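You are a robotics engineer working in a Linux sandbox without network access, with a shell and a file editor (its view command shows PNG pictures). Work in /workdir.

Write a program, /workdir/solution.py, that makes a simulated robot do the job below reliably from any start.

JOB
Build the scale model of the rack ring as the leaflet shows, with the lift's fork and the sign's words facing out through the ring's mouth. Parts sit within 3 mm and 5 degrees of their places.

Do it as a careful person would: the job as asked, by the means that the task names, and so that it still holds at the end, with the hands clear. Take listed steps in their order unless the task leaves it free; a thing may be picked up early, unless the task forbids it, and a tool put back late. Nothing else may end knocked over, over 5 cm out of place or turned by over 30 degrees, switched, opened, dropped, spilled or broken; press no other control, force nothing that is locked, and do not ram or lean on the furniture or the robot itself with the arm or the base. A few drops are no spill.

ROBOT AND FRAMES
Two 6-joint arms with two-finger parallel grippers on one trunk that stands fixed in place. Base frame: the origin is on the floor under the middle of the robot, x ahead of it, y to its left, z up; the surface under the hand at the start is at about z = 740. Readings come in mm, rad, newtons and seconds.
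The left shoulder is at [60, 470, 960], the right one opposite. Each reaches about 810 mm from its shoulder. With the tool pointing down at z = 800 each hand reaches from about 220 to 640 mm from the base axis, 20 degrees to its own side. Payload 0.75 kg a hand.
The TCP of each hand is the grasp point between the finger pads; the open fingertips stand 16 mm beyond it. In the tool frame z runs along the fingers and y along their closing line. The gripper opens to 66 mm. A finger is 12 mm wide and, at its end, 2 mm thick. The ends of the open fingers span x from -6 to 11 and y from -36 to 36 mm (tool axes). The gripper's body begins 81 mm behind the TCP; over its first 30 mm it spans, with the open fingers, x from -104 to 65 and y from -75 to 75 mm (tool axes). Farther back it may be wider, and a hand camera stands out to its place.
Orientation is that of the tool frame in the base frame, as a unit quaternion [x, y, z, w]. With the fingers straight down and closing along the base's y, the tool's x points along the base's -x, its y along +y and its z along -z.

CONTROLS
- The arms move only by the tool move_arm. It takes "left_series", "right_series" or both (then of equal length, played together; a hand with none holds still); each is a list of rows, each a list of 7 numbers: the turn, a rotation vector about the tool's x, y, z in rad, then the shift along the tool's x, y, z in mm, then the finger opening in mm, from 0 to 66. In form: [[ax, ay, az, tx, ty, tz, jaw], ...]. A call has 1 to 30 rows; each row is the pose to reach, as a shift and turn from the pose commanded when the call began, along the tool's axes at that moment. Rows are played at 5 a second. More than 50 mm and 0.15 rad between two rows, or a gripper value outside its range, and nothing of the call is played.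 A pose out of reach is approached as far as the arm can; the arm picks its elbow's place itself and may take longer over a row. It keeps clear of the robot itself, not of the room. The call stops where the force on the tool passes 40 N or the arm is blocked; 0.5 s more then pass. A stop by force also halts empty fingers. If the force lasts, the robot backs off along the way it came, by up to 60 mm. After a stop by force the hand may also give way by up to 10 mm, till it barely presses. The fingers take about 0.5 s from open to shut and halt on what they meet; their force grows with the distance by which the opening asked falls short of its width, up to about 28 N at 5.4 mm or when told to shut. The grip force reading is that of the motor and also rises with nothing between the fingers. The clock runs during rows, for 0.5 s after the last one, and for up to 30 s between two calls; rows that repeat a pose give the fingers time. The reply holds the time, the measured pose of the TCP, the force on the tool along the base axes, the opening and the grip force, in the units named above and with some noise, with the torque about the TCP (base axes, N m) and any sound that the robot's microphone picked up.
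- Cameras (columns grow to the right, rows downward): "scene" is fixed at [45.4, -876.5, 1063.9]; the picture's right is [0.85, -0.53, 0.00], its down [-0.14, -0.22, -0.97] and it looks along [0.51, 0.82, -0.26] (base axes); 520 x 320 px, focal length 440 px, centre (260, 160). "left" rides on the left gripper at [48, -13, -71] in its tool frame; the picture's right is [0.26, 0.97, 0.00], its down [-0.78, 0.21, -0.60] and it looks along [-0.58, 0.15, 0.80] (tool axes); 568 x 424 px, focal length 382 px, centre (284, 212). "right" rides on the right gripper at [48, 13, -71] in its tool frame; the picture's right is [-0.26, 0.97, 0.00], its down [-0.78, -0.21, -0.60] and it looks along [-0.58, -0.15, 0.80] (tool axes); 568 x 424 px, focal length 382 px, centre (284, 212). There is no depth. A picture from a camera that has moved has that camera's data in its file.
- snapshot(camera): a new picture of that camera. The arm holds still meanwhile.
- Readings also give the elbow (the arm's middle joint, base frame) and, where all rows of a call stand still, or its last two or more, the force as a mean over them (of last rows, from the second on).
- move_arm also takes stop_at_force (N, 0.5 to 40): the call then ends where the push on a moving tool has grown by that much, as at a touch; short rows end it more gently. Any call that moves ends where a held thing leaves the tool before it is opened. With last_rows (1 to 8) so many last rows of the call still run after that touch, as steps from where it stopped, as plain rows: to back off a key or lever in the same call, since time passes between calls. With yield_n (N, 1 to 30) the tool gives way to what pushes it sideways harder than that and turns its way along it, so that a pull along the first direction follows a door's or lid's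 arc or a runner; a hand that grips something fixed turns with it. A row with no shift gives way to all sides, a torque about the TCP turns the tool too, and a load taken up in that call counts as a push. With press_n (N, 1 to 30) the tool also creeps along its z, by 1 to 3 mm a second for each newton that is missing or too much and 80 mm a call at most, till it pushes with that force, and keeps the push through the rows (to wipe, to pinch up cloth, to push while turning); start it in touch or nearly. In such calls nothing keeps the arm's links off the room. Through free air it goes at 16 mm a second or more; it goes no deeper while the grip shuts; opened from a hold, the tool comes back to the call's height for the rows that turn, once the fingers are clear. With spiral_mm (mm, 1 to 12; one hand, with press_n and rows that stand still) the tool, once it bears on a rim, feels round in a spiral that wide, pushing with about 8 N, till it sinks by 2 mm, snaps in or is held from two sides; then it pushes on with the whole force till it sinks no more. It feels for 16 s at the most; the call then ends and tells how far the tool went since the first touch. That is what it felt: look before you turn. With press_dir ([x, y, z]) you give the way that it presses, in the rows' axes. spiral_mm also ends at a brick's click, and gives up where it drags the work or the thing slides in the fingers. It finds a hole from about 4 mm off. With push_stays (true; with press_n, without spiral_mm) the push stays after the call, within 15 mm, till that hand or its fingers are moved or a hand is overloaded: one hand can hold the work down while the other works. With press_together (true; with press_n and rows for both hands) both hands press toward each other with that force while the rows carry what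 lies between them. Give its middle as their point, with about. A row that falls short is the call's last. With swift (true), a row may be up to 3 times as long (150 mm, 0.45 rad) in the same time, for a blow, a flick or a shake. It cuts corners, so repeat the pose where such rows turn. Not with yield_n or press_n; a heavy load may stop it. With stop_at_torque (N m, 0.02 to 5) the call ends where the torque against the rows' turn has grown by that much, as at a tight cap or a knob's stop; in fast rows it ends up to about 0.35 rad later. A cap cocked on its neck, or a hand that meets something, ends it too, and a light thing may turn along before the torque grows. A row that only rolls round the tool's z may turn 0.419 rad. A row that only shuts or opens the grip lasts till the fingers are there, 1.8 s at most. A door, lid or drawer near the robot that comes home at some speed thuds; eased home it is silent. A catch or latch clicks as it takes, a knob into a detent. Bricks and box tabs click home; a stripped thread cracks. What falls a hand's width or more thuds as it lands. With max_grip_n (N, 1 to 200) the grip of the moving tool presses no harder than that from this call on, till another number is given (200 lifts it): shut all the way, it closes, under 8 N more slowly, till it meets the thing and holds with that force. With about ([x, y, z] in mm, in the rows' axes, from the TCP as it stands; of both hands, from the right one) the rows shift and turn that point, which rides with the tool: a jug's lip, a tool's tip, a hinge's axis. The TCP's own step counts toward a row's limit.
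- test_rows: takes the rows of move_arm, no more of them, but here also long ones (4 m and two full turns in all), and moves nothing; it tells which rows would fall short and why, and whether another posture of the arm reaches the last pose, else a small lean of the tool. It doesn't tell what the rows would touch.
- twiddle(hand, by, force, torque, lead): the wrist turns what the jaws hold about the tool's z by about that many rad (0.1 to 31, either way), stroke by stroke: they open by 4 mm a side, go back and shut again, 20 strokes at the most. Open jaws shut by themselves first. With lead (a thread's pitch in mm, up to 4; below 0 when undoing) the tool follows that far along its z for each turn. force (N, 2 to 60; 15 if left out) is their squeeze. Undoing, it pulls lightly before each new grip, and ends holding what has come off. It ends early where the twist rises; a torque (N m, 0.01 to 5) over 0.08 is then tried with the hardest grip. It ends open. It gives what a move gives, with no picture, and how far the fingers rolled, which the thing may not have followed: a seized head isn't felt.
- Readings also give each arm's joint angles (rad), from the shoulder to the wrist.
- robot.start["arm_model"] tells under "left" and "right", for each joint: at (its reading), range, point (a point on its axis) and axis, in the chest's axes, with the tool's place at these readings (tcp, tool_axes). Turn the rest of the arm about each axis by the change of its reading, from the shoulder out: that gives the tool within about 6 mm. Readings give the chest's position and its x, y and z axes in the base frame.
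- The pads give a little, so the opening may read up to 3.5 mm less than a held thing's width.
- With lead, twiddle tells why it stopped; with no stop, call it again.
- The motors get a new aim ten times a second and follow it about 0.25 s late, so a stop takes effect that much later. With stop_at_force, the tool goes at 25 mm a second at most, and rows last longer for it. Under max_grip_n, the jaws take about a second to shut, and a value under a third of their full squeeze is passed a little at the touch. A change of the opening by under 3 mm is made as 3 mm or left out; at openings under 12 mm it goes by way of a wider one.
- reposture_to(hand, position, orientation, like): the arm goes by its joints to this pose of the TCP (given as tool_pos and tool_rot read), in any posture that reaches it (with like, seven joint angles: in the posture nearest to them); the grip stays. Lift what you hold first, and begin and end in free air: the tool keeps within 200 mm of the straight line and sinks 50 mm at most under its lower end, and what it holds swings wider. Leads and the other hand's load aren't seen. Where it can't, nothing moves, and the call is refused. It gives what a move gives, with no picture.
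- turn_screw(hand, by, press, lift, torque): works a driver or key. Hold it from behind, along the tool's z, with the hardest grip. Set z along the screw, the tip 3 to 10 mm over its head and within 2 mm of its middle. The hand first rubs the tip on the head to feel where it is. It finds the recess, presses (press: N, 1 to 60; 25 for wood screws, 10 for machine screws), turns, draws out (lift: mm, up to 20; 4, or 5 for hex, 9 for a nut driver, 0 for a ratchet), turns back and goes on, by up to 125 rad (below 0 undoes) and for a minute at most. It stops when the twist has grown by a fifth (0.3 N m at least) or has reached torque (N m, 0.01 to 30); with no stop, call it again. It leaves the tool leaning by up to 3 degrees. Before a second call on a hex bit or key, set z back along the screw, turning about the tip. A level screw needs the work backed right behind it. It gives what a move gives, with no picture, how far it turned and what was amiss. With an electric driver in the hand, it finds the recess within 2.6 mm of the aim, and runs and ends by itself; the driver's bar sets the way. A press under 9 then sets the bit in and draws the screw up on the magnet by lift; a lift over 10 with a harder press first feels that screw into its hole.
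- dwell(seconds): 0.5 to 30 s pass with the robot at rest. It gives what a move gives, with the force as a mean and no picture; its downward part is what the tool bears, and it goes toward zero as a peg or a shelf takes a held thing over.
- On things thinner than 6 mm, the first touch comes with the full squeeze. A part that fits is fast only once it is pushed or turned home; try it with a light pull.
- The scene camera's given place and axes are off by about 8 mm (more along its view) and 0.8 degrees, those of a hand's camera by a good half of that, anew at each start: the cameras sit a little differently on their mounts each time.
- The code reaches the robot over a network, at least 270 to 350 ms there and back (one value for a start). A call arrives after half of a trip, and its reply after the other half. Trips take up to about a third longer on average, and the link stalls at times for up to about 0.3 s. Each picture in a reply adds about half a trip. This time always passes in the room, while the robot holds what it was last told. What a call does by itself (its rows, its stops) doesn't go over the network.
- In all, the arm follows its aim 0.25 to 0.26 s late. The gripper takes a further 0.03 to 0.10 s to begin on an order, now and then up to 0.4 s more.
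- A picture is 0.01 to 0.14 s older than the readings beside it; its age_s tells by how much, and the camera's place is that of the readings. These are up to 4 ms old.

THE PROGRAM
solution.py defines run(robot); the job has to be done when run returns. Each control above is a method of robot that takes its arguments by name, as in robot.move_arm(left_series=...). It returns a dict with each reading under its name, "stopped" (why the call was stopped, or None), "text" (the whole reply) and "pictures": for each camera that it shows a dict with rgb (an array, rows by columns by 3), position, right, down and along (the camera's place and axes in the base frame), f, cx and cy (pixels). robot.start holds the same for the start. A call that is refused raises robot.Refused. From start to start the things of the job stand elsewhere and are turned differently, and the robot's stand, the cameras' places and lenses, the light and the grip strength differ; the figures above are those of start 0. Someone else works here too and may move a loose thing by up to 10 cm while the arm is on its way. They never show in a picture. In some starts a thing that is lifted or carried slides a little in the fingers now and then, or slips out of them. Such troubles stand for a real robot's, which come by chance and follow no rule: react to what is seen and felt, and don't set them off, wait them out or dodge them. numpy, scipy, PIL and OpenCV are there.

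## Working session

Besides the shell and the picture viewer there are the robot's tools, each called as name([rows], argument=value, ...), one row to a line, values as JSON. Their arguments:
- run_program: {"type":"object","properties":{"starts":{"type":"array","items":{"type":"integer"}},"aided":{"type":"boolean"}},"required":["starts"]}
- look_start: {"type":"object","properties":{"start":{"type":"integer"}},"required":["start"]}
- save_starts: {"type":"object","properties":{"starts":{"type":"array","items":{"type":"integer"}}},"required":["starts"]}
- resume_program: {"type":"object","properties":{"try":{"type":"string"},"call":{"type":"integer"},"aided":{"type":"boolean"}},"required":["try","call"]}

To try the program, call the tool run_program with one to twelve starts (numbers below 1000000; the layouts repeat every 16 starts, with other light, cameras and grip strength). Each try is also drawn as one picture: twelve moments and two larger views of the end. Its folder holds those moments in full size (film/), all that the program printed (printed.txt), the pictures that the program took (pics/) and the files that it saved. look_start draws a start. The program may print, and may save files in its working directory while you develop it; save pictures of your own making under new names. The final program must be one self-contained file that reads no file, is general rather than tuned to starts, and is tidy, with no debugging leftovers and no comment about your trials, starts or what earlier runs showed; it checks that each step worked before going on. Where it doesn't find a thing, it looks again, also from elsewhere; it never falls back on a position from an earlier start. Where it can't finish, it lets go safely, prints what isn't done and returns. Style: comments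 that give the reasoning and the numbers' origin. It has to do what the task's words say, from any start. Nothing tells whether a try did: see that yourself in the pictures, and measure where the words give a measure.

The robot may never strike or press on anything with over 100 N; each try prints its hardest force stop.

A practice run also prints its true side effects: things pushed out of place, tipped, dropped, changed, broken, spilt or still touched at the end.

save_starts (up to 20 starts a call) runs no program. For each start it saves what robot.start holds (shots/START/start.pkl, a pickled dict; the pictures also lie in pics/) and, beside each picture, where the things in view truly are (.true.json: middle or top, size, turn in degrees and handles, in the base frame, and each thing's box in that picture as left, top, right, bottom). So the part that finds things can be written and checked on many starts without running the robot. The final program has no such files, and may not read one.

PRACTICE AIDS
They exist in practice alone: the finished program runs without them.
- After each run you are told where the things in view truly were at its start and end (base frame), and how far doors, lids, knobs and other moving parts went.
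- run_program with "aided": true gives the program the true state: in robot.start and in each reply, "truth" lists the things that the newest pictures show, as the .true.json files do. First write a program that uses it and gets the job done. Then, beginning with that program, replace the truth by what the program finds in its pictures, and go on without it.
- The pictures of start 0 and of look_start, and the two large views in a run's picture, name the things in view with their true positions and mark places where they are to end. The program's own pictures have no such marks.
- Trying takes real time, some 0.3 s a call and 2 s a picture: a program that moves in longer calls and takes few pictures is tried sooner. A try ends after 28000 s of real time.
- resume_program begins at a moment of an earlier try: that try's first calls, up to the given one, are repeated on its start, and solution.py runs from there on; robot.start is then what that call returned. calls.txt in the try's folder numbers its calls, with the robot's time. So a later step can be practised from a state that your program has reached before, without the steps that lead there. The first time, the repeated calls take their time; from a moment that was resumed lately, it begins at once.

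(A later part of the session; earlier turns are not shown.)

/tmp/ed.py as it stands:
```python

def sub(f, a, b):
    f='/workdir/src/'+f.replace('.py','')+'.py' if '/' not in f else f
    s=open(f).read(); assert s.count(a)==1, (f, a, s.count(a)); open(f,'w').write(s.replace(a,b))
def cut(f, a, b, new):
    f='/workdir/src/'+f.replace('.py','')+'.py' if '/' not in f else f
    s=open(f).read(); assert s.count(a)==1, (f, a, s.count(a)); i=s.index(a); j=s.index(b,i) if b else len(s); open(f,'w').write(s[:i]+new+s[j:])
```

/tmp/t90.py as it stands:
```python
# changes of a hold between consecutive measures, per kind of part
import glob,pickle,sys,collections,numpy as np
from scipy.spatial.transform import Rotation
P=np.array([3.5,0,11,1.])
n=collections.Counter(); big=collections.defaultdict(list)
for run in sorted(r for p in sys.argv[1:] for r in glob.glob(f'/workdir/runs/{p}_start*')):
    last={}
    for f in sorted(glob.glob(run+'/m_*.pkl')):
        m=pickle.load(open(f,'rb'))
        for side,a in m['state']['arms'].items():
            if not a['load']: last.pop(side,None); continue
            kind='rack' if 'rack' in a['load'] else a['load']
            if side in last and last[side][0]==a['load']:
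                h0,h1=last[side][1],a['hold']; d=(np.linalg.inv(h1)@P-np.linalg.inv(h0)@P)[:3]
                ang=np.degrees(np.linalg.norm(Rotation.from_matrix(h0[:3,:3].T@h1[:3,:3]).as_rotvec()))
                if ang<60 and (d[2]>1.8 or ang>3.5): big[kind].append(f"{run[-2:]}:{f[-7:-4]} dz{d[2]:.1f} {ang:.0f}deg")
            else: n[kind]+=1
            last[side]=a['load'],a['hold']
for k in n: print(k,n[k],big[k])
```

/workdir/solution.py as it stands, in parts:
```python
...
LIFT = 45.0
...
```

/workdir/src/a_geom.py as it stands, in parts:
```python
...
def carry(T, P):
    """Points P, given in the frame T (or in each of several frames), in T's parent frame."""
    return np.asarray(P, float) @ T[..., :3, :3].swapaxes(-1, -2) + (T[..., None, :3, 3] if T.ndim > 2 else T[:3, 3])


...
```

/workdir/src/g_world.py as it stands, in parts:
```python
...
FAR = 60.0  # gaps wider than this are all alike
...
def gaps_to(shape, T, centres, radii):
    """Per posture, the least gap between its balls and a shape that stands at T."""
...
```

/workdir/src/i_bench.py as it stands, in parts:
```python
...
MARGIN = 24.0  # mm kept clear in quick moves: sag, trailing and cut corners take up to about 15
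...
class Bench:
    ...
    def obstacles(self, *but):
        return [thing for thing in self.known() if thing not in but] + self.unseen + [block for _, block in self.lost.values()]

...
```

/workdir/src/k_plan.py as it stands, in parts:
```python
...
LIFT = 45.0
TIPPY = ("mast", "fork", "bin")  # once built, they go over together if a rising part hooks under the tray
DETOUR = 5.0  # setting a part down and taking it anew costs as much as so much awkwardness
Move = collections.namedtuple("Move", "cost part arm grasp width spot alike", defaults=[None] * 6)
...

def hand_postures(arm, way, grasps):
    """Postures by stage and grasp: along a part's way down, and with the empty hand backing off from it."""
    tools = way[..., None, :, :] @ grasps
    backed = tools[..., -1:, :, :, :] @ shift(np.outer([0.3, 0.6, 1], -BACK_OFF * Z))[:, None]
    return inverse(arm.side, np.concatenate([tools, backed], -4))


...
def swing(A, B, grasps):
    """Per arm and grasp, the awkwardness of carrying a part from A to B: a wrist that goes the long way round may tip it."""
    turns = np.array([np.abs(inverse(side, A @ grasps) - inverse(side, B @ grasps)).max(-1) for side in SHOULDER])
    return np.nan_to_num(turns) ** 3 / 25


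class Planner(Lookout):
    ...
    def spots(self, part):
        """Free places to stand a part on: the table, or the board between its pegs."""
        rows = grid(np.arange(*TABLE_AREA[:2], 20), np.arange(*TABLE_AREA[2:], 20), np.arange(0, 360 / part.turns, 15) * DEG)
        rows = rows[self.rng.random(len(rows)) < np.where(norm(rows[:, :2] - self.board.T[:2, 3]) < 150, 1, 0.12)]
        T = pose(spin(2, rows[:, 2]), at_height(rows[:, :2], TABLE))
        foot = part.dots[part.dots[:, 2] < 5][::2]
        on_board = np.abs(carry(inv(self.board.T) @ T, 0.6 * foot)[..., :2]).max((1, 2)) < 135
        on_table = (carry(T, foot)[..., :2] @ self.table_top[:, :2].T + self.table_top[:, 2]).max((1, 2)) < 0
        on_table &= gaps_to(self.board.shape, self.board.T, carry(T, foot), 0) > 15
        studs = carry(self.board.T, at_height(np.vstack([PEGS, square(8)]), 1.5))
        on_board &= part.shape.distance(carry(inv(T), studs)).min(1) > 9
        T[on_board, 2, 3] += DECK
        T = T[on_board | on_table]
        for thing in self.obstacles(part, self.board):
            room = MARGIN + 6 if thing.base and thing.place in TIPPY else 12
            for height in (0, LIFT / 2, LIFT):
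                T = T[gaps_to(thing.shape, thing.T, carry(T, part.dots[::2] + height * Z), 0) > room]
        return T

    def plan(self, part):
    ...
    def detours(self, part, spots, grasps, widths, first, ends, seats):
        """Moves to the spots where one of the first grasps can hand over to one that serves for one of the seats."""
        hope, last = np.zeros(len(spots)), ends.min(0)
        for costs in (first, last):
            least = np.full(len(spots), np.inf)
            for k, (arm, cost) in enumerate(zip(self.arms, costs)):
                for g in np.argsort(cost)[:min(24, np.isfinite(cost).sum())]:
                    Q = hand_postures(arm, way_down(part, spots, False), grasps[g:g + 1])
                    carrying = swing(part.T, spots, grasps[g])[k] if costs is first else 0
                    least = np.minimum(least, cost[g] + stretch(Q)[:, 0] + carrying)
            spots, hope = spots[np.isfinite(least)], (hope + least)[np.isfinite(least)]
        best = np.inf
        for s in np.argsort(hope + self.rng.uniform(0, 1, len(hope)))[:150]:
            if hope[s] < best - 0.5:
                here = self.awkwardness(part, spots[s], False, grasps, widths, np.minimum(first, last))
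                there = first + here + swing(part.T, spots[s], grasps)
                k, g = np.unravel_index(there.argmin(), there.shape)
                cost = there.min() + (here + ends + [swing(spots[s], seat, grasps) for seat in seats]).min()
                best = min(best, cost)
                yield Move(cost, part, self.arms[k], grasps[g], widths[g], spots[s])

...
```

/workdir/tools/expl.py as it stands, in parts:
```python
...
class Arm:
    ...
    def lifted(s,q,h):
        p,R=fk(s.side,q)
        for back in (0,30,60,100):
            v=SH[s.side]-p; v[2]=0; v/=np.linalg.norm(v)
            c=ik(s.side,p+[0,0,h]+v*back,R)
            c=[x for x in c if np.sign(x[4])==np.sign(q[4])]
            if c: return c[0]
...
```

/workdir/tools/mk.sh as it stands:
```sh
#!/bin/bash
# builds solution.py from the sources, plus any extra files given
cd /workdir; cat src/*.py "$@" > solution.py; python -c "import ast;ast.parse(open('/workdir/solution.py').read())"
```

```bash
cd /workdir; export OMP_NUM_THREADS=1 OPENBLAS_NUM_THREADS=1; python - <<'E'
exec(open('/tmp/ed.py').read())
sub('k_plan','''            room = MARGIN + 6 if thing.base and thing.place in TIPPY else 12
            for height in (0, LIFT / 2, LIFT):
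                T = T[gaps_to(thing.shape, thing.T, carry(T, part.dots[::2] + height * Z), 0) > room]
        return T
''','''            T = T[room_for(part, T, thing) > 12]
        return T

    def crowding(self, part, spots):
        """Per spot, the awkwardness of standing a part near the lift, which goes over if that hooks under its tray."""
        lift = [self.filled[place] for place in ("mast", "fork", "bin") if place in self.filled]
        room = functools.reduce(np.minimum, [room_for(part, spots, thing) for thing in lift], np.full(len(spots), FAR))
        return ((MARGIN + 8 - room).clip(0) / 3) ** 2
''')
sub('k_plan','''TIPPY = ("mast", "fork", "bin")  # once built, they go over together if a rising part hooks under the tray
''','')
sub('k_plan','''def hand_postures(''','''def room_for(part, spots, thing):
    """Per spot, the gap that a part leaves to a thing as it stands there and as it is lifted."""
    heights = np.linspace(0, LIFT, 4)
    return np.min([gaps_to(thing.shape, thing.T, carry(spots, part.dots[::2] + height * Z), 0) for height in heights], axis=0)


def hand_postures(''')
sub('k_plan','''        hope, last = np.zeros(len(spots)), ends.min(0)
''','''        hope, last = self.crowding(part, spots), ends.min(0)
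''')
sub('k_plan','''                there = first + here + swing(part.T, spots[s], grasps)
''','''                there = first + here + swing(part.T, spots[s], grasps) + self.crowding(part, spots[[s]])
''')
E
sed -n '/^def gaps_to/,/^def clearance/p' src/g_world.py
(python /tmp/t104.py 0 1 2 3 4 5 6 7 > /tmp/n1.txt & python /tmp/t104.py 8 9 10 11 12 13 14 15 > /tmp/n2.txt; wait); echo; cat /tmp/n1.txt /tmp/n2.txt
```

```text
def gaps_to(shape, T, centres, radii):
    """Per posture, the least gap between its balls and a shape that stands at T."""
    local = carry(inv(T), centres)
    low, high = shape.corners.min(0), shape.corners.max(0)
    near = np.maximum(low - local, local - high).max(-1) - radii < FAR
    gaps = np.full(near.shape, FAR)
    if near.any():
        gaps[near] = shape.distance(local[near]) - np.broadcast_to(radii, near.shape)[near]
    return np.minimum(gaps.min(-1), FAR)


def clearance(side, Q, jaw, things, load=None, other=None, table=True):

0 37 s total 50.5 | fork 10.4 R>340,-220 R | back 10.6 L>520,0b R(20) | left 12.5 L>360,200 R(21)
1 31 s total 63.3 | bin 34.5 Rk>360,-40b R | righ 8.2 L>360,180 R | left 8.4 L>440,240 L
2 60 s total 43.5 | fork 0.5 R>440,-220 R>400,20b L | bin 8.5 R>380,-60b L | righ 6.8 L>400,40b R | left 6.8 L>480,360 L
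3 25 s total 31.5 | fork 6.8 R>320,40b L | bin 8.2 R>340,40b L
4 19 s total 16.8 | 
5 31 s total 17.5 | bin 8.2 R>360,-500 R
6 26 s total 19.8 | righ 5.9 L>300,40b R
7 49 s total 63.7 | fork 8.8 R>420,-20b L | righ 9.5 L>520,-40b R | back 11.2 L>460,360 L | left 6.9 L>500,440 L
8 39 s total 102.5 | left 50.4 Lk>540,300 L | tie  29.4 Rk>500,-320 R
9 20 s total 20.1 | righ 7.2 L>340,-40b R
10 24 s total 30.0 | righ 7.3 L>400,-80b R
11 23 s total 18.2 | 
12 26 s total 34.1 | back 8.2 L>400,140 R | left 10.1 L>440,180 L
13 30 s total 20.7 | righ 5.6 L>340,40b R
14 36 s total 44.8 | fork 10.5 R>400,-100b R | righ 7.4 L>420,120 R | back 9.6 L>460,120 R | red 6.7 L>420,120 R
15 21 s total 30.5 | bin 7.4 R>320,20b L
```

```bash
cd /workdir; export OMP_NUM_THREADS=1 OPENBLAS_NUM_THREADS=1; python - <<'E'
exec(open('/tmp/ed.py').read())
sub('k_plan','''        lift = [self.filled[place] for place in ("mast", "fork", "bin") if place in self.filled]
''','''        lift = [thing for thing in self.obstacles(part) if thing.base and thing.place in ("mast", "fork", "bin")]
''')
E
awk '/ADVANCE mast/{c++} c>=1&&c<=3' runs/070_start82/log.txt | grep -vE "creep |slide" | cut -c1-190 | head -24; echo; grep -B12 -A22 "held thing left" runs/070_start87/log.txt | grep -vE "creep |slide" | cut -c1-190 | head -44; echo;  grep -B14 -A3 "didn't get round" runs/070_start81/log.txt | cut -c1-190; python /tmp/t90.py 070
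```

```text
[148 327s] ======== ADVANCE mast
[148 327s] PICK mast right cost 3.5 lean 52 at [ 559.18 -181.91  744.33] spot None
[150 338s]   travel right to [ 557.58 -232.6   860.82] miss [-0.09  0.41  0.15 -1.44 -0.76  0.94] width 23.8
[152 339s] m9  mast 69/0.74 [ 0.07  0.16 -2.98 -0.89 -3.93  0.28]
[153 341s]   glide miss [-0.08 -0.14  0.38  0.08  0.92  1.8 ]
[155 343s] m10  mast 84/0.61 74/0.73 [ 0.14 -0.14 -3.09 -0.41 -3.42  0.99]
[156 346s]   glide miss [-0.12  0.08 -0.04  0.31 -0.93 -1.55]
[156 346s] PRINT Trouble: the mast isn't where it was.
[156 346s] ======== ADVANCE mast
[156 346s] PICK mast right cost 3.2 lean 52 at [ 557.88 -189.26  745.6 ] spot None
[158 354s]   travel right to [ 552.53 -243.26  855.98] miss [-0.04  0.06 -0.3   0.51  0.29  0.58] width 23.8
[160 355s] m11  mast 154/0.78 [ 0.1  -0.06  5.53  1.15  7.32 -1.04]
[161 358s]   glide miss [ 0.11  0.01 -0.06  0.12  0.3  -1.27]
[161 358s] PRINT Trouble: the mast isn't where it was.
[161 358s] ======== ADVANCE mast
[161 358s] PICK mast right cost 3.5 lean 52 at [ 559.03 -181.93  744.56] spot None
[163 367s]   travel right to [ 558.42 -232.11  860.2 ] miss [-0.07  0.08 -0.34  0.06  0.38  0.37] width 23.8
[165 368s] m12  mast 68/0.74 [-0.2   0.08 -3.23 -0.38 -4.56  0.38]
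[166 370s]   glide miss [-0.29 -0.34  0.15  0.66 -0.33 -0.04]
[168 372s] m13  mast 66/0.73 131/0.70 [ 0.17  0.07  2.19  0.23  3.26 -0.9 ]
[169 374s]   glide miss [-0.2   0.06  0.11 -0.92  0.39  0.09]
[170 376s]   glide miss [-0.13 -0.33  0.05  0.69 -0.29  0.41]
[171 377s]   poised [ 0.15 -0.2  -0.05  0.64  0.88  7.69]
[176 382s]   home_in depth 0 True creeps 5 off [ 0.6  -0.05 -0.26  0.18 -1.59 -2.42]

left_width: 43.4
left_finger_force: 0.1
left_joint angles: [0.237, -0.26, 0.0, 2.016, 0.044, 1.346, 0.208]
left_elbow: [41.0, 475.1, 1265.0]
right_tool_pos: [446.1, 55.5, 911.5]
right_tool_rot: [-0.475, 0.812, 0.162, 0.296]
right_contact_force: [1.0, 1.5, 0.9]
right_ft_torque: [-0.06, 0.03, 0.01]
right_width: 0.0
right_finger_force: 2.8
right_joint angles: [0.915, 0.698, 0.0, 1.164, 0.131, 0.599, -0.225]
right_elbow: [204.9, -280
[440 860s] PRINT Trouble: the right arm was stopped: stopped in row 1 (right hand): the held thing left the tool; the commanded pose is now the measured one.
[441 864s]   travel right to [ 329.93 -129.09  997.18] miss [-0.26 -0.09  0.1   0.66 -0.23 -0.57] width 66.0
[444 868s]   travel right to [ 378.56 -180.87  979.89] miss [-0.08  0.08 -0.11  0.64 -0.98  0.85] width 66.0
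[447 872s]   travel right to [ 330.91 -401.12 1010.87] miss [-0.02 -0.36  0.05  0.91 -1.62  0.87] width 66.0
[448 876s]   travel left to [ 384.96  146.72 1000.73] miss [ 0.38  0.41  0.59  1.88 -0.8  -1.82] width 66.0
[451 880s]   travel left to [317.19 103.5  970.43] miss [ 0.17  0.23  0.3   1.09 -0.75 -1.79] width 66.0
[453 881s] ======== ADVANCE right
[453 881s] PICK plain rack section 3 right cost 2.0 lean 38 at [458.54  41.17 747.26] spot None
[454 890s]   travel right to [450.8    6.37 899.96] miss [ 0.39 -0.01 -0.09 -2.1   2.04  0.92] width 43.7
[456 891s] m50  plain ra 128/0.85 [ 0.31 -0.03  1.11  0.59  0.31  4.46]
[457 894s]   glide miss [-0.21 -0.26  0.33 -1.42  0.21  1.39]
[459 895s] m51  plain ra 127/0.81 127/0.84 [-0.03  0.03 -0.03  0.05 -0.35 -0.13]
[460 898s]   glide miss [-0.1  -0.16  0.3  -0.21  0.67  0.75]
[461 899s]   glide miss [-0.05 -0.07 -0.03  0.65  0.91  1.  ]
[462 900s]   poised [ 0.14  0.01  0.   -0.74  0.56  9.36]
[466 904s]   home_in depth 0 True creeps 4 off [-0.22 -0.6  -0.06 -0.35  0.3  -0.33]
[467 906s]   grip [37.4 31.4 25.4  0.   0. ] width 30.1 force 16.1 moved [ 0.18  0.14 -0.   -0.46  0.53  0.3 ]
[468 908s]   glide miss [-0.53  0.3   0.21 -0.66 -0.96 -5.  ]

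[717 1284s] m90  green-fo 204/0.85 [-0.06 -0.21  0.04  0.76  0.22 -0.4 ]
[718 1286s]   glide miss [-0.26  0.03  0.25 -1.39 -0.85  0.09]
[720 1288s] m91  green-fo 202/0.84 218/0.85 [ 0.06  0.04 -0.11 -0.18  0.    0.24]
[721 1290s]   glide miss [-0.01  0.13 -0.18 -1.64 -1.55 -1.14]
[722 1292s]   glide miss [ 0.26 -0.95 -0.    3.28 -0.17  4.84]
[723 1293s]    slide [-0. -0. -2.] -> [ 0.44  0.04 -1.91] F [-1.3, -1.0, 1.4] z 858.8
[723 1293s]   poised [ 0.49 -0.85  0.02  3.76  0.86 13.04]
[724 1294s]     creep [-3.6  -5.88  6.76] -> [-4.71 -0.57 -5.97] F [7.5, 1.2, -1.1] [ 0.02  0.01  0.27 -0.79 -0.89  6.96]
[725 1295s]     creep [ -0.16   2.   -12.16] -> [-0.3   0.51 -4.72] F [5.1, 0.2, -0.1] [ 0.25 -0.43  0.58 -1.15 -0.39  2.3 ]
[726 1296s]     creep [ 0.6  -2.   -1.76] -> [0.56 0.19 0.16] F [3.0, 1.4, 0.8] [ 0.33 -0.6   0.64 -0.62 -0.05  2.48]
[727 1297s]     creep [ 0.    2.4  -2.68] -> [ 0.28 -0.12  0.06] F [-0.1, -0.7, 1.7] [ 0.45 -0.73  0.48 -0.3  -0.1   2.56]
[728 1298s]     creep [ 0.44 -0.4  -2.56] -> [1.12 0.14 0.14] F [1.3, -1.2, 2.1] [ 0.54 -1.07  0.57  0.81  0.33  2.75]
[728 1298s]   home_in depth 0 False creeps 5 off [ 0.54 -1.07  0.57  0.81  0.33  2.75]
[729 1300s]   glide miss [ 0.08  0.17 -0.25  0.29 -0.08 -1.49]
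[729 1300s] PRINT Trouble: the fingers didn't get round the green-footed rack section.
[729 1300s] ======== ADVANCE green
[729 1300s] PICK green-footed rack section right cost 0.5 lean 23 at [ 659.02 -403.45  740.39] spot None
[730 1302s]   travel right to [ 630.4  -398.35  896.85] miss [ 0.02 -0.03  0.05 -0.73 -0.64  0.2 ] width 45.0
pedestal 8 []
mast 8 []
fork 12 []
bin 13 []
rack 53 ['80:057 dz1.2 4deg', '82:053 dz5.5 6deg', '82:064 dz0.7 4deg', '84:057 dz3.4 3deg', '84:058 dz-1.2 4deg', '84:059 dz1.3 7deg']
tie beam 8 ['80:100 dz-0.3 4deg', '83:089 dz1.5 4deg', '87:109 dz3.4 0deg']
sign 8 ['80:109 dz2.2 1deg', '80:110 dz3.9 2deg', '86:099 dz2.0 2deg']
```

```bash
cd /workdir; export OMP_NUM_THREADS=1 OPENBLAS_NUM_THREADS=1; grep -E "^\[(41[0-9]|42[0-9]|43[0-9]) " runs/070_start87/log.txt | grep -vE "creep |slide" | cut -c1-190 | tail -26;  python tools/rep.py 070_start82 9 10 11 13
```

```text
[410 799s] m44  plain ra 177/0.85 [ 0.05  0.04 -0.04  0.61 -0.05  0.25]
[410 799s] SET DOWN plain rack section 3 [440.  60. 752.]
[411 810s]   travel left to [443.92  64.38 903.47] miss [-0.06 -0.21 -0.29  1.26  0.47  0.59] width 29.1
[413 812s] m45  board 12/0.81 [-0.11  0.08  0.05  0.05 -0.47  0.01] | plain ra 185/0.84 [-1.87 -3.28 -0.24  6.   -3.45 -0.7 ]
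[414 819s]   glide miss [-0.12  0.1   0.06 -0.61  0.44  1.31]
[417 822s]   lowered to 0.38673274194911755
[418 824s]   grip [28.4 34.4 43.4 43.4] width 43.4 force 0.1 moved [-0.12  0.01  0.05 -0.15 -0.16 -0.72]
[420 826s] m46  plain ra 205/0.83 [ 0.05 -0.07 -0.   -0.33  1.26  0.44]
[421 829s]   glide miss [ 0.15 -0.09 -0.09 -0.03 -0.83  2.46]
[421 829s] ======== ADVANCE right
[421 829s] PICK plain rack section 3 right cost 1.8 lean 38 at [440.81  58.94 752.44] spot None
[422 832s]   travel left to [ 329.31  399.56 1011.97] miss [ 0.13 -0.27  0.13 -0.69  0.06  1.97] width 43.4
[423 836s]   travel right to [422.31  26.2  903.81] miss [ 0.15 -0.03  0.1  -0.6   0.36 -0.31] width 43.7
[425 838s] m47  plain ra 129/0.84 [ 0.11  0.19  0.06 -0.4  -0.57 -0.51]
[426 840s]   glide miss [ 0.2   0.37 -0.3  -1.59  0.31  0.63]
[428 841s] m48  plain ra 130/0.83 132/0.85 [ 0.04 -0.13 -0.09  0.08  0.05 -0.01]
[429 843s]   glide miss [-0.07  0.   -0.12 -0.23 -0.61  1.98]
[430 845s]   glide miss [ 0.02  0.2  -0.03 -1.23 -0.45 -0.42]
[431 846s]   poised [-0.14  0.03  0.06  0.59 -1.13  8.83]
[434 849s]   home_in depth 0 True creeps 3 off [ 0.11  0.27  0.11 -0.18  0.65  0.17]
[435 852s]   grip [37.4 31.4 25.4  0.   0. ] width 30.1 force 16.0 moved [-0.13 -0.07 -0.15  0.46 -0.53 -0.24]
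[436 854s]   glide miss [-0.62  0.12  0.12  0.54 -0.24 -5.88]
[438 855s] m49  plain ra 141/0.82 [-0.35 -0.62 -0.07  1.3  -1.09  0.27]
[438 855s] INSERT plain rack section 3 right
[439 858s] STOPPED move_arm clock: 858.5
```

View /workdir/view/a.png

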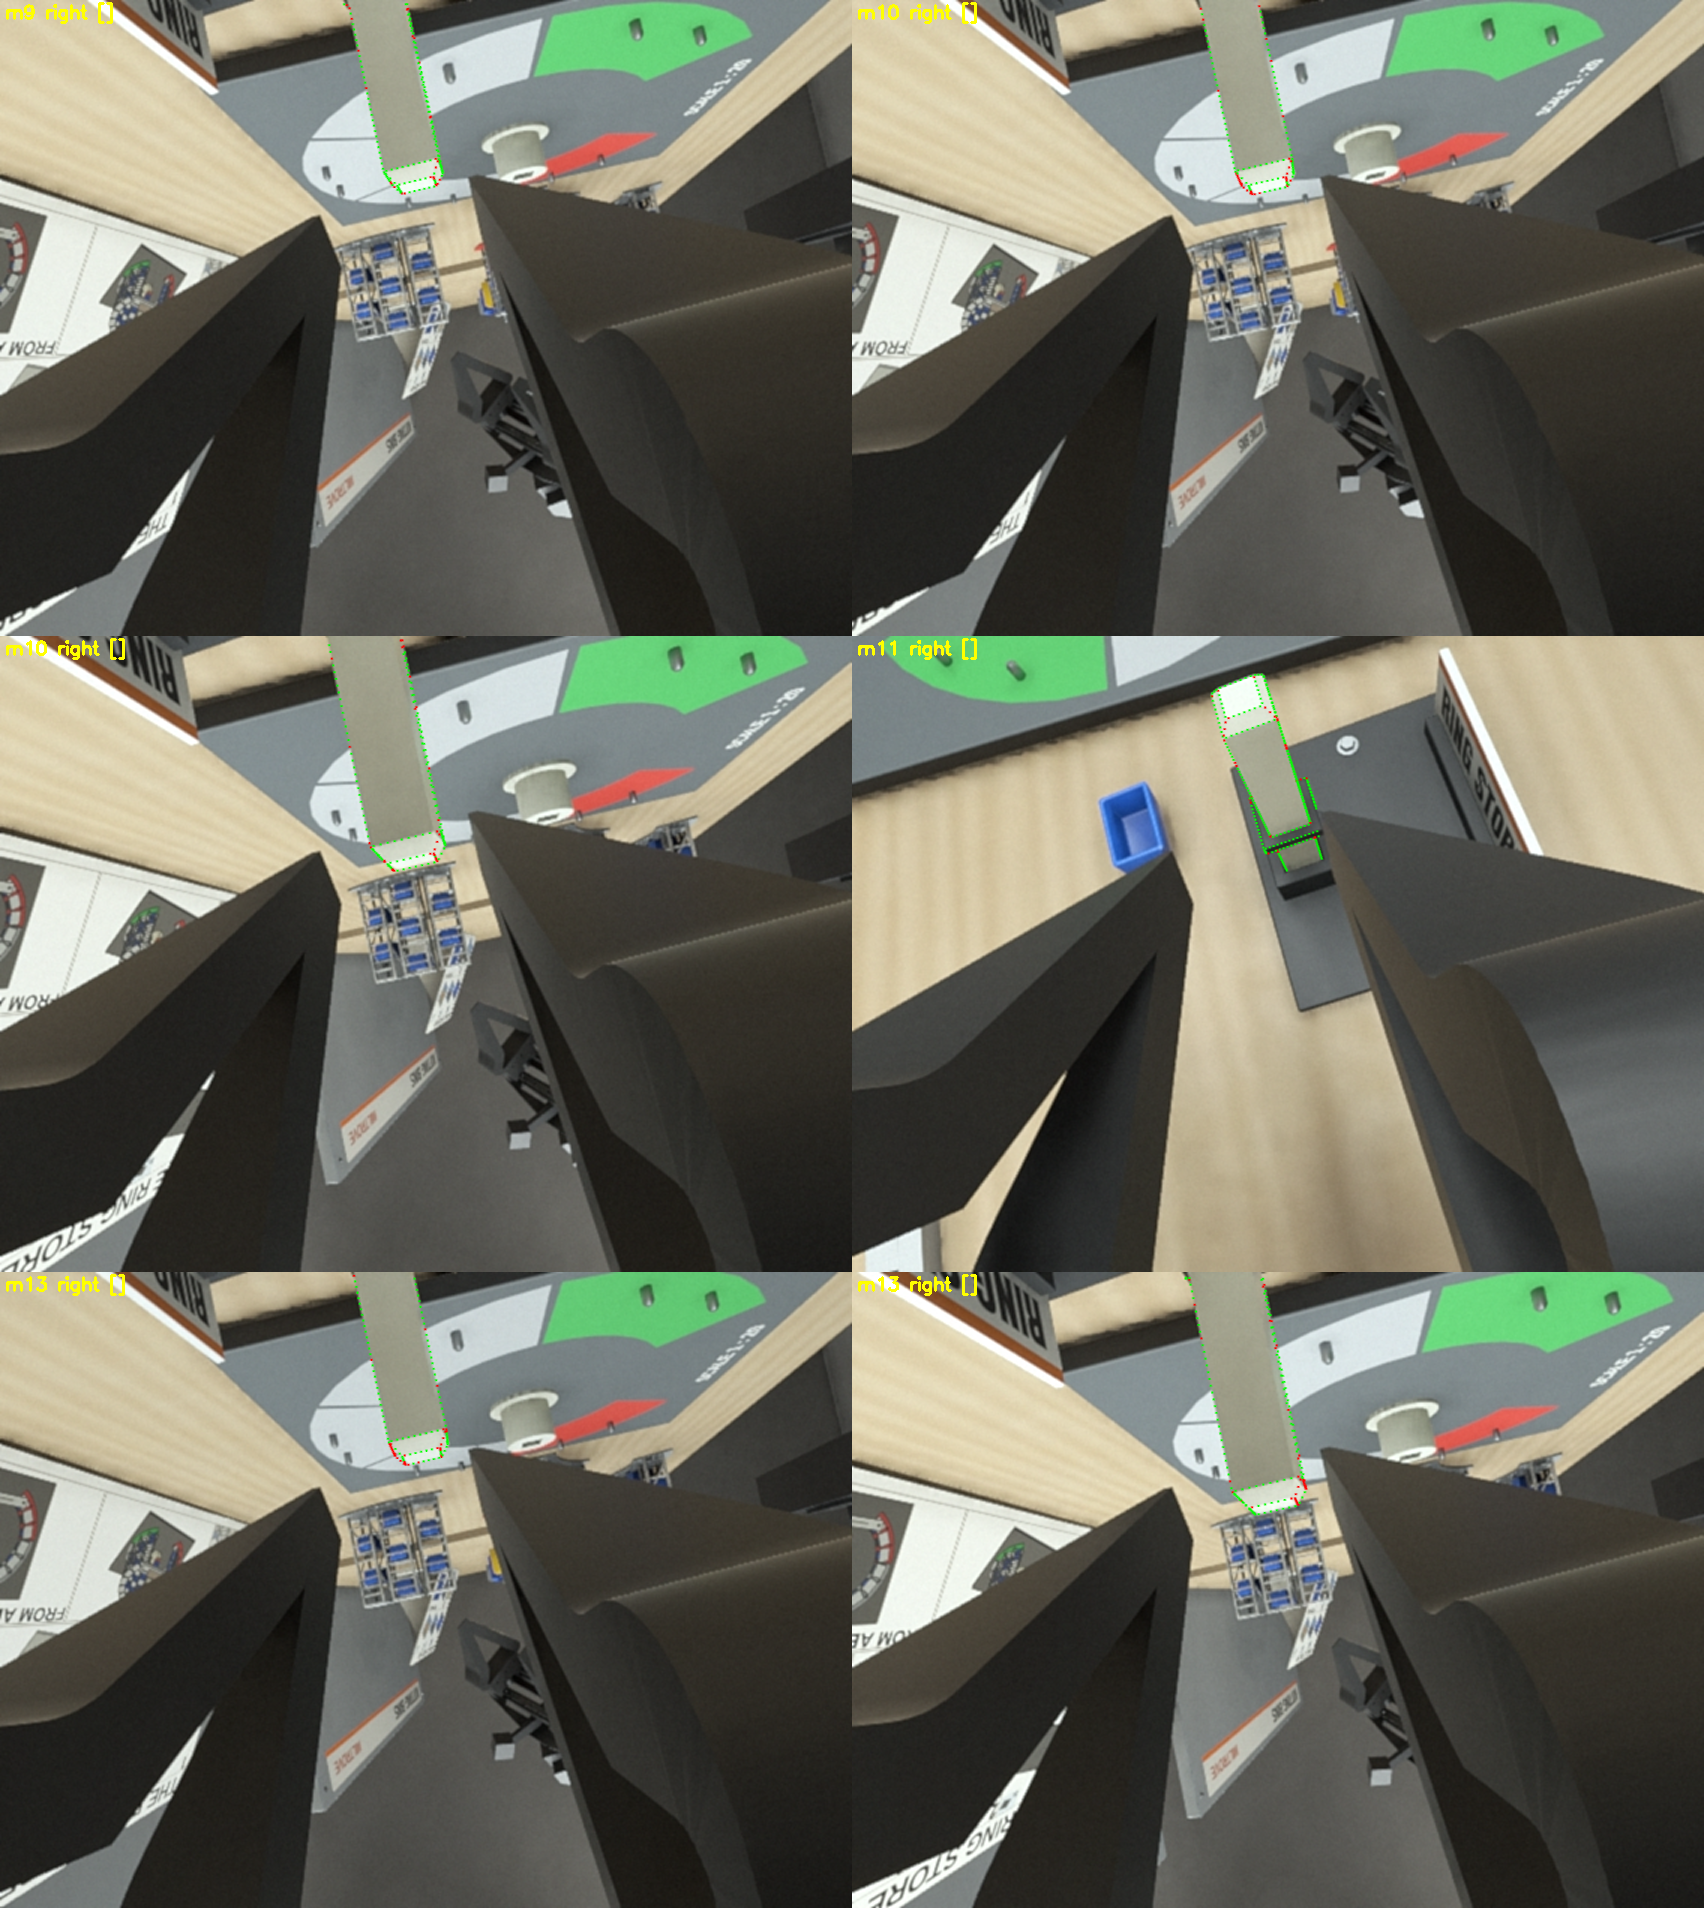

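```bash
cd /workdir; tools/mk.sh tools/x_log.py; cp -r src keep/src_071; python -c "import ast;ast.parse(open('solution.py').read())"; wc -l solution.py
```

```text
2492 solution.py
```

run_program(starts=[89,90,92,93,94,96,98,103])

```text
start 89: the program ran to its end; ended at 1677 s after 936 calls; force stops 0; side effects: none; picture: runs/071_start89/film.png
truly, at the start (base frame, mm): model board middle [443.0, -12.0, 750.0], turned -90.0 degrees; red footed rack section middle [324.0, 468.0, 800.0], turned -155.0 degrees; rack section middle [269.0, 215.0, 794.0], turned 133.0 degrees; rack section middle [387.0, 261.0, 794.0], turned -93.0 degrees; rack section middle [534.0, 312.0, 794.0], turned -72.0 degrees; green footed rack section middle [573.0, -426.0, 800.0], turned 59.0 degrees; model pedestal middle [320.0, -291.0, 753.0], turned 176.0 degrees; model lift mast middle [457.0, -230.0, 788.0], turned -90.0 degrees; model lift fork middle [608.0, -295.0, 749.0], turned 145.0 degrees; model bin middle [311.0, -198.0, 748.0], turned -121.0 degrees; model tie beam middle [367.0, -445.0, 744.0], turned 71.0 degrees; model sign middle [519.0, -230.0, 760.0], turned -90.0 degrees; leaflet middle [705.0, 24.0, 873.0], turned -92.0 degrees
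truly, at the end (base frame, mm): model board middle [444.0, -12.0, 750.0], turned -90.0 degrees; red footed rack section middle [394.0, 75.0, 812.0], turned 30.0 degrees; rack section middle [494.0, 75.0, 806.0], turned -30.0 degrees; rack section middle [493.0, -98.0, 806.0], turned -150.0 degrees; rack section middle [544.0, -12.0, 806.0], turned -91.0 degrees; green footed rack section middle [393.0, -98.0, 812.0], turned 150.0 degrees; model pedestal middle [444.0, -12.0, 765.0], turned -90.0 degrees; model lift mast middle [442.0, -11.0, 807.0], turned -90.0 degrees; model lift fork middle [420.0, -12.0, 809.0], turned -90.0 degrees; model bin middle [406.0, -13.0, 809.0], turned -90.0 degrees; model tie beam middle [363.0, -11.0, 864.0], turned 89.0 degrees; model sign middle [363.0, -11.0, 878.0], turned -91.0 degrees
The bin isn't in its place.
Trouble: the pose is out of reach.
The model is built.

start 90: the program ran to its end; ended at 2050 s after 1055 calls; force stops 0; side effects: none; picture: runs/071_start90/film.png
truly, at the start (base frame, mm): model board middle [510.0, -50.0, 750.0], turned -90.0 degrees; red footed rack section middle [394.0, 338.0, 800.0], turned -94.0 degrees; rack section middle [342.0, 188.0, 794.0], turned -31.0 degrees; rack section middle [603.0, 371.0, 794.0], turned -84.0 degrees; rack section middle [537.0, 224.0, 794.0], turned -154.0 degrees; green footed rack section middle [674.0, -399.0, 800.0], turned 44.0 degrees; model pedestal middle [353.0, -330.0, 753.0], turned 113.0 degrees; model lift mast middle [557.0, -280.0, 788.0], turned -90.0 degrees; model lift fork middle [390.0, -250.0, 749.0], turned -130.0 degrees; model bin middle [462.0, -281.0, 748.0], turned -153.0 degrees; model tie beam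 middle [439.0, -461.0, 744.0], turned 77.0 degrees; model sign middle [619.0, -280.0, 760.0], turned -90.0 degrees
truly, at the end (base frame, mm): model board middle [510.0, -50.0, 750.0], turned -90.0 degrees; red footed rack section middle [460.0, 37.0, 812.0], turned 29.0 degrees; rack section middle [560.0, -137.0, 806.0], turned -150.0 degrees; rack section middle [611.0, -50.0, 806.0], turned -90.0 degrees; rack section middle [560.0, 37.0, 806.0], turned -29.0 degrees; green footed rack section middle [460.0, -137.0, 812.0], turned 150.0 degrees; model pedestal middle [510.0, -50.0, 765.0], turned 90.0 degrees; model lift mast middle [509.0, -50.0, 807.0], turned -90.0 degrees; model lift fork middle [487.0, -49.0, 809.0], turned -90.0 degrees; model bin middle [471.0, -51.0, 809.0], turned 90.0 degrees; model tie beam middle [431.0, -49.0, 864.0], turned 90.0 degrees; model sign middle [431.0, -48.0, 878.0], turned -90.0 degrees
The bin isn't in its place.
The model is built.

start 92: the program ran to its end; ended at 1456 s after 823 calls; force stops 0; side effects: none; picture: runs/071_start92/film.png
truly, at the start (base frame, mm): model board middle [481.0, -101.0, 750.0], turned -96.0 degrees; red footed rack section middle [482.0, 314.0, 800.0], turned 138.0 degrees; rack section middle [379.0, 168.0, 794.0], turned -67.0 degrees; rack section middle [496.0, 162.0, 794.0], turned -88.0 degrees; rack section middle [640.0, 168.0, 794.0], turned 93.0 degrees; green footed rack section middle [705.0, -437.0, 800.0], turned -106.0 degrees; model pedestal middle [352.0, -317.0, 753.0], turned 64.0 degrees; model lift mast middle [557.0, -330.0, 788.0], turned -90.0 degrees; model lift fork middle [565.0, -447.0, 749.0], turned -160.0 degrees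; model bin middle [429.0, -346.0, 748.0], turned 125.0 degrees; model tie beam middle [558.0, -539.0, 744.0], turned -9.0 degrees; model sign middle [619.0, -330.0, 760.0], turned -90.0 degrees
truly, at the end (base frame, mm): model board middle [481.0, -101.0, 750.0], turned -96.0 degrees; red footed rack section middle [441.0, -9.0, 812.0], turned 24.0 degrees; rack section middle [521.0, -193.0, 806.0], turned -156.0 degrees; rack section middle [580.0, -112.0, 806.0], turned -97.0 degrees; rack section middle [541.0, -20.0, 806.0], turned -36.0 degrees; green footed rack section middle [422.0, -182.0, 812.0], turned 144.0 degrees; model pedestal middle [481.0, -101.0, 765.0], turned -7.0 degrees; model lift mast middle [479.0, -101.0, 807.0], turned -97.0 degrees; model lift fork middle [458.0, -98.0, 809.0], turned -97.0 degrees; model bin middle [444.0, -96.0, 809.0], turned -98.0 degrees; model tie beam middle [402.0, -92.0, 864.0], turned 83.0 degrees; model sign middle [402.0, -92.0, 878.0], turned -97.0 degrees
The model is built.

start 93: the program ran to its end; ended at 403 s after 154 calls; force stops 0; side effects: none; picture: runs/071_start93/film.png
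truly, at the start (base frame, mm): model board middle [453.0, -14.0, 750.0], turned -95.0 degrees; red footed rack section middle [436.0, 440.0, 800.0], turned -163.0 degrees; rack section middle [302.0, 361.0, 794.0], turned 68.0 degrees; rack section middle [416.0, 271.0, 794.0], turned -97.0 degrees; rack section middle [557.0, 229.0, 794.0], turned 22.0 degrees; green footed rack section middle [640.0, -381.0, 800.0], turned -35.0 degrees; model pedestal middle [446.0, -289.0, 753.0], turned 169.0 degrees; model lift mast middle [507.0, -230.0, 788.0], turned -90.0 degrees; model lift fork middle [362.0, -205.0, 749.0], turned 111.0 degrees; model bin middle [264.0, -94.0, 748.0], turned 177.0 degrees; model tie beam middle [374.0, -419.0, 744.0], turned -88.0 degrees; model sign middle [569.0, -230.0, 760.0], turned -90.0 degrees
truly, at the end (base frame, mm): model board middle [453.0, -14.0, 750.0], turned -95.0 degrees; red footed rack section middle [436.0, 440.0, 800.0], turned -163.0 degrees; rack section middle [302.0, 361.0, 794.0], turned 68.0 degrees; rack section middle [416.0, 271.0, 794.0], turned -97.0 degrees; rack section middle [557.0, 229.0, 794.0], turned 22.0 degrees; green footed rack section middle [640.0, -381.0, 800.0], turned -35.0 degrees; model pedestal middle [446.0, -289.0, 753.0], turned 169.0 degrees; model lift mast middle [507.0, -230.0, 788.0], turned -90.0 degrees; model lift fork middle [362.0, -205.0, 749.0], turned 111.0 degrees; model bin middle [264.0, -94.0, 748.0], turned 177.0 degrees; model tie beam middle [374.0, -419.0, 744.0], turned -88.0 degrees; model sign middle [569.0, -230.0, 760.0], turned -90.0 degrees
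Gave up: not found: plain rack section 1, plain rack section 2, plain rack section 3. Not done: pedestal, mast, fork, bin, right, back, left, red, green, tie beam, sign.

start 94: the program ran to its end; ended at 1527 s after 886 calls; force stops 0; side effects: none; picture: runs/071_start94/film.png
truly, at the start (base frame, mm): model board middle [522.0, -103.0, 750.0], turned -93.0 degrees; red footed rack section middle [531.0, 318.0, 800.0], turned -155.0 degrees; rack section middle [399.0, 131.0, 794.0], turned 120.0 degrees; rack section middle [520.0, 159.0, 794.0], turned -107.0 degrees; rack section middle [652.0, 232.0, 794.0], turned -90.0 degrees; green footed rack section middle [663.0, -535.0, 800.0], turned -14.0 degrees; model pedestal middle [357.0, -353.0, 753.0], turned -57.0 degrees; model lift mast middle [557.0, -330.0, 788.0], turned -90.0 degrees; model lift fork middle [723.0, -445.0, 749.0], turned -2.0 degrees; model bin middle [493.0, -315.0, 748.0], turned 3.0 degrees; model tie beam middle [487.0, -552.0, 744.0], turned -89.0 degrees; model sign middle [619.0, -330.0, 760.0], turned -90.0 degrees
truly, at the end (base frame, mm): model board middle [522.0, -103.0, 750.0], turned -93.0 degrees; red footed rack section middle [478.0, -13.0, 812.0], turned 27.0 degrees; rack section middle [622.0, -109.0, 806.0], turned -93.0 degrees; rack section middle [567.0, -193.0, 806.0], turned -153.0 degrees; rack section middle [578.0, -20.0, 806.0], turned -32.0 degrees; green footed rack section middle [467.0, -186.0, 812.0], turned 146.0 degrees; model pedestal middle [522.0, -103.0, 765.0], turned -3.0 degrees; model lift mast middle [521.0, -102.0, 807.0], turned -93.0 degrees; model lift fork middle [499.0, -101.0, 809.0], turned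 -93.0 degrees; model bin middle [485.0, -101.0, 809.0], turned 86.0 degrees; model tie beam middle [443.0, -98.0, 864.0], turned -93.0 degrees; model sign middle [443.0, -97.0, 878.0], turned -94.0 degrees
The model is built.

start 96: the program ran to its end; ended at 1641 s after 897 calls; force stops 0; side effects: none; picture: runs/071_start96/film.png
truly, at the start (base frame, mm): model board middle [454.0, -16.0, 750.0], turned -177.0 degrees; red footed rack section middle [361.0, 467.0, 800.0], turned -127.0 degrees; rack section middle [359.0, 260.0, 794.0], turned -23.0 degrees; rack section middle [545.0, 402.0, 794.0], turned -11.0 degrees; rack section middle [508.0, 233.0, 794.0], turned -138.0 degrees; green footed rack section middle [610.0, -384.0, 800.0], turned 82.0 degrees; model pedestal middle [506.0, -443.0, 753.0], turned 34.0 degrees; model lift mast middle [507.0, -230.0, 788.0], turned -90.0 degrees; model lift fork middle [655.0, -236.0, 749.0], turned -9.0 degrees; model bin middle [373.0, -389.0, 748.0], turned 45.0 degrees; model tie beam middle [353.0, -275.0, 744.0], turned -161.0 degrees; model sign middle [569.0, -230.0, 760.0], turned -90.0 degrees; leaflet middle [732.0, 82.0, 873.0], turned -89.0 degrees
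truly, at the end (base frame, mm): model board middle [454.0, -16.0, 750.0], turned -177.0 degrees; red footed rack section middle [538.0, 39.0, 812.0], turned -57.0 degrees; rack section middle [543.0, -61.0, 806.0], turned -117.0 degrees; rack section middle [459.0, -116.0, 806.0], turned -177.0 degrees; rack section middle [370.0, -71.0, 806.0], turned 123.0 degrees; green footed rack section middle [365.0, 30.0, 812.0], turned 64.0 degrees; model pedestal middle [454.0, -16.0, 765.0], turned 93.0 degrees; model lift mast middle [454.0, -14.0, 807.0], turned -87.0 degrees; model lift fork middle [453.0, 8.0, 809.0], turned -177.0 degrees; model bin middle [453.0, 22.0, 809.0], turned 3.0 degrees; model tie beam middle [450.0, 65.0, 864.0], turned -177.0 degrees; model sign middle [450.0, 65.0, 878.0], turned -177.0 degrees
Trouble: the tie beam isn't where it was.
The model is built.

start 98: the program ran to its end; ended at 1738 s after 931 calls; force stops 0; side effects: none; picture: runs/071_start98/film.png
truly, at the start (base frame, mm): model board middle [517.0, 50.0, 750.0], turned -96.0 degrees; red footed rack section middle [535.0, 527.0, 800.0], turned -122.0 degrees; rack section middle [371.0, 437.0, 794.0], turned 74.0 degrees; rack section middle [486.0, 306.0, 794.0], turned -61.0 degrees; rack section middle [664.0, 321.0, 794.0], turned -175.0 degrees; green footed rack section middle [646.0, -343.0, 800.0], turned 5.0 degrees; model pedestal middle [404.0, -461.0, 753.0], turned -64.0 degrees; model lift mast middle [557.0, -180.0, 788.0], turned -90.0 degrees; model lift fork middle [750.0, -246.0, 749.0], turned 121.0 degrees; model bin middle [500.0, -147.0, 748.0], turned 2.0 degrees; model tie beam middle [385.0, -315.0, 744.0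], turned 89.0 degrees; model sign middle [619.0, -180.0, 760.0], turned -90.0 degrees
truly, at the end (base frame, mm): model board middle [517.0, 50.0, 750.0], turned -96.0 degrees; red footed rack section middle [476.0, 142.0, 812.0], turned 25.0 degrees; rack section middle [617.0, 40.0, 806.0], turned -95.0 degrees; rack section middle [558.0, -41.0, 806.0], turned -156.0 degrees; rack section middle [576.0, 132.0, 806.0], turned -36.0 degrees; green footed rack section middle [459.0, -31.0, 812.0], turned 144.0 degrees; model pedestal middle [517.0, 50.0, 765.0], turned -95.0 degrees; model lift mast middle [515.0, 50.0, 807.0], turned -95.0 degrees; model lift fork middle [493.0, 52.0, 809.0], turned -95.0 degrees; model bin middle [480.0, 53.0, 809.0], turned 85.0 degrees; model tie beam middle [438.0, 58.0, 864.0], turned 84.0 degrees; model sign middle [438.0, 59.0, 878.0], turned -96.0 degrees
The model is built.

start 103: the program ran to its end; ended at 1721 s after 930 calls; force stops 0; side effects: none; picture: runs/071_start103/film.png
truly, at the start (base frame, mm): model board middle [544.0, 36.0, 750.0], turned -91.0 degrees; red footed rack section middle [402.0, 559.0, 800.0], turned 94.0 degrees; rack section middle [419.0, 308.0, 794.0], turned 144.0 degrees; rack section middle [591.0, 279.0, 794.0], turned 160.0 degrees; rack section middle [590.0, 439.0, 794.0], turned -119.0 degrees; green footed rack section middle [680.0, -369.0, 800.0], turned 104.0 degrees; model pedestal middle [578.0, -309.0, 753.0], turned -11.0 degrees; model lift mast middle [557.0, -180.0, 788.0], turned -90.0 degrees; model lift fork middle [373.0, -236.0, 749.0], turned 162.0 degrees; model bin middle [391.0, -344.0, 748.0], turned -162.0 degrees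; model tie beam middle [485.0, -415.0, 744.0], turned 121.0 degrees; model sign middle [619.0, -180.0, 760.0], turned -90.0 degrees
truly, at the end (base frame, mm): model board middle [544.0, 36.0, 750.0], turned -91.0 degrees; red footed rack section middle [495.0, 124.0, 812.0], turned 29.0 degrees; rack section middle [596.0, 122.0, 806.0], turned -31.0 degrees; rack section middle [644.0, 34.0, 806.0], turned -91.0 degrees; rack section middle [592.0, -52.0, 806.0], turned -151.0 degrees; green footed rack section middle [493.0, -50.0, 812.0], turned 148.0 degrees; model pedestal middle [544.0, 36.0, 765.0], turned -1.0 degrees; model lift mast middle [542.0, 36.0, 807.0], turned -91.0 degrees; model lift fork middle [520.0, 36.0, 809.0], turned -91.0 degrees; model bin middle [506.0, 35.0, 809.0], turned -91.0 degrees; model tie beam middle [464.0, 39.0, 864.0], turned 90.0 degrees; model sign middle [464.0, 39.0, 878.0], turned -90.0 degrees
The model is built.
```

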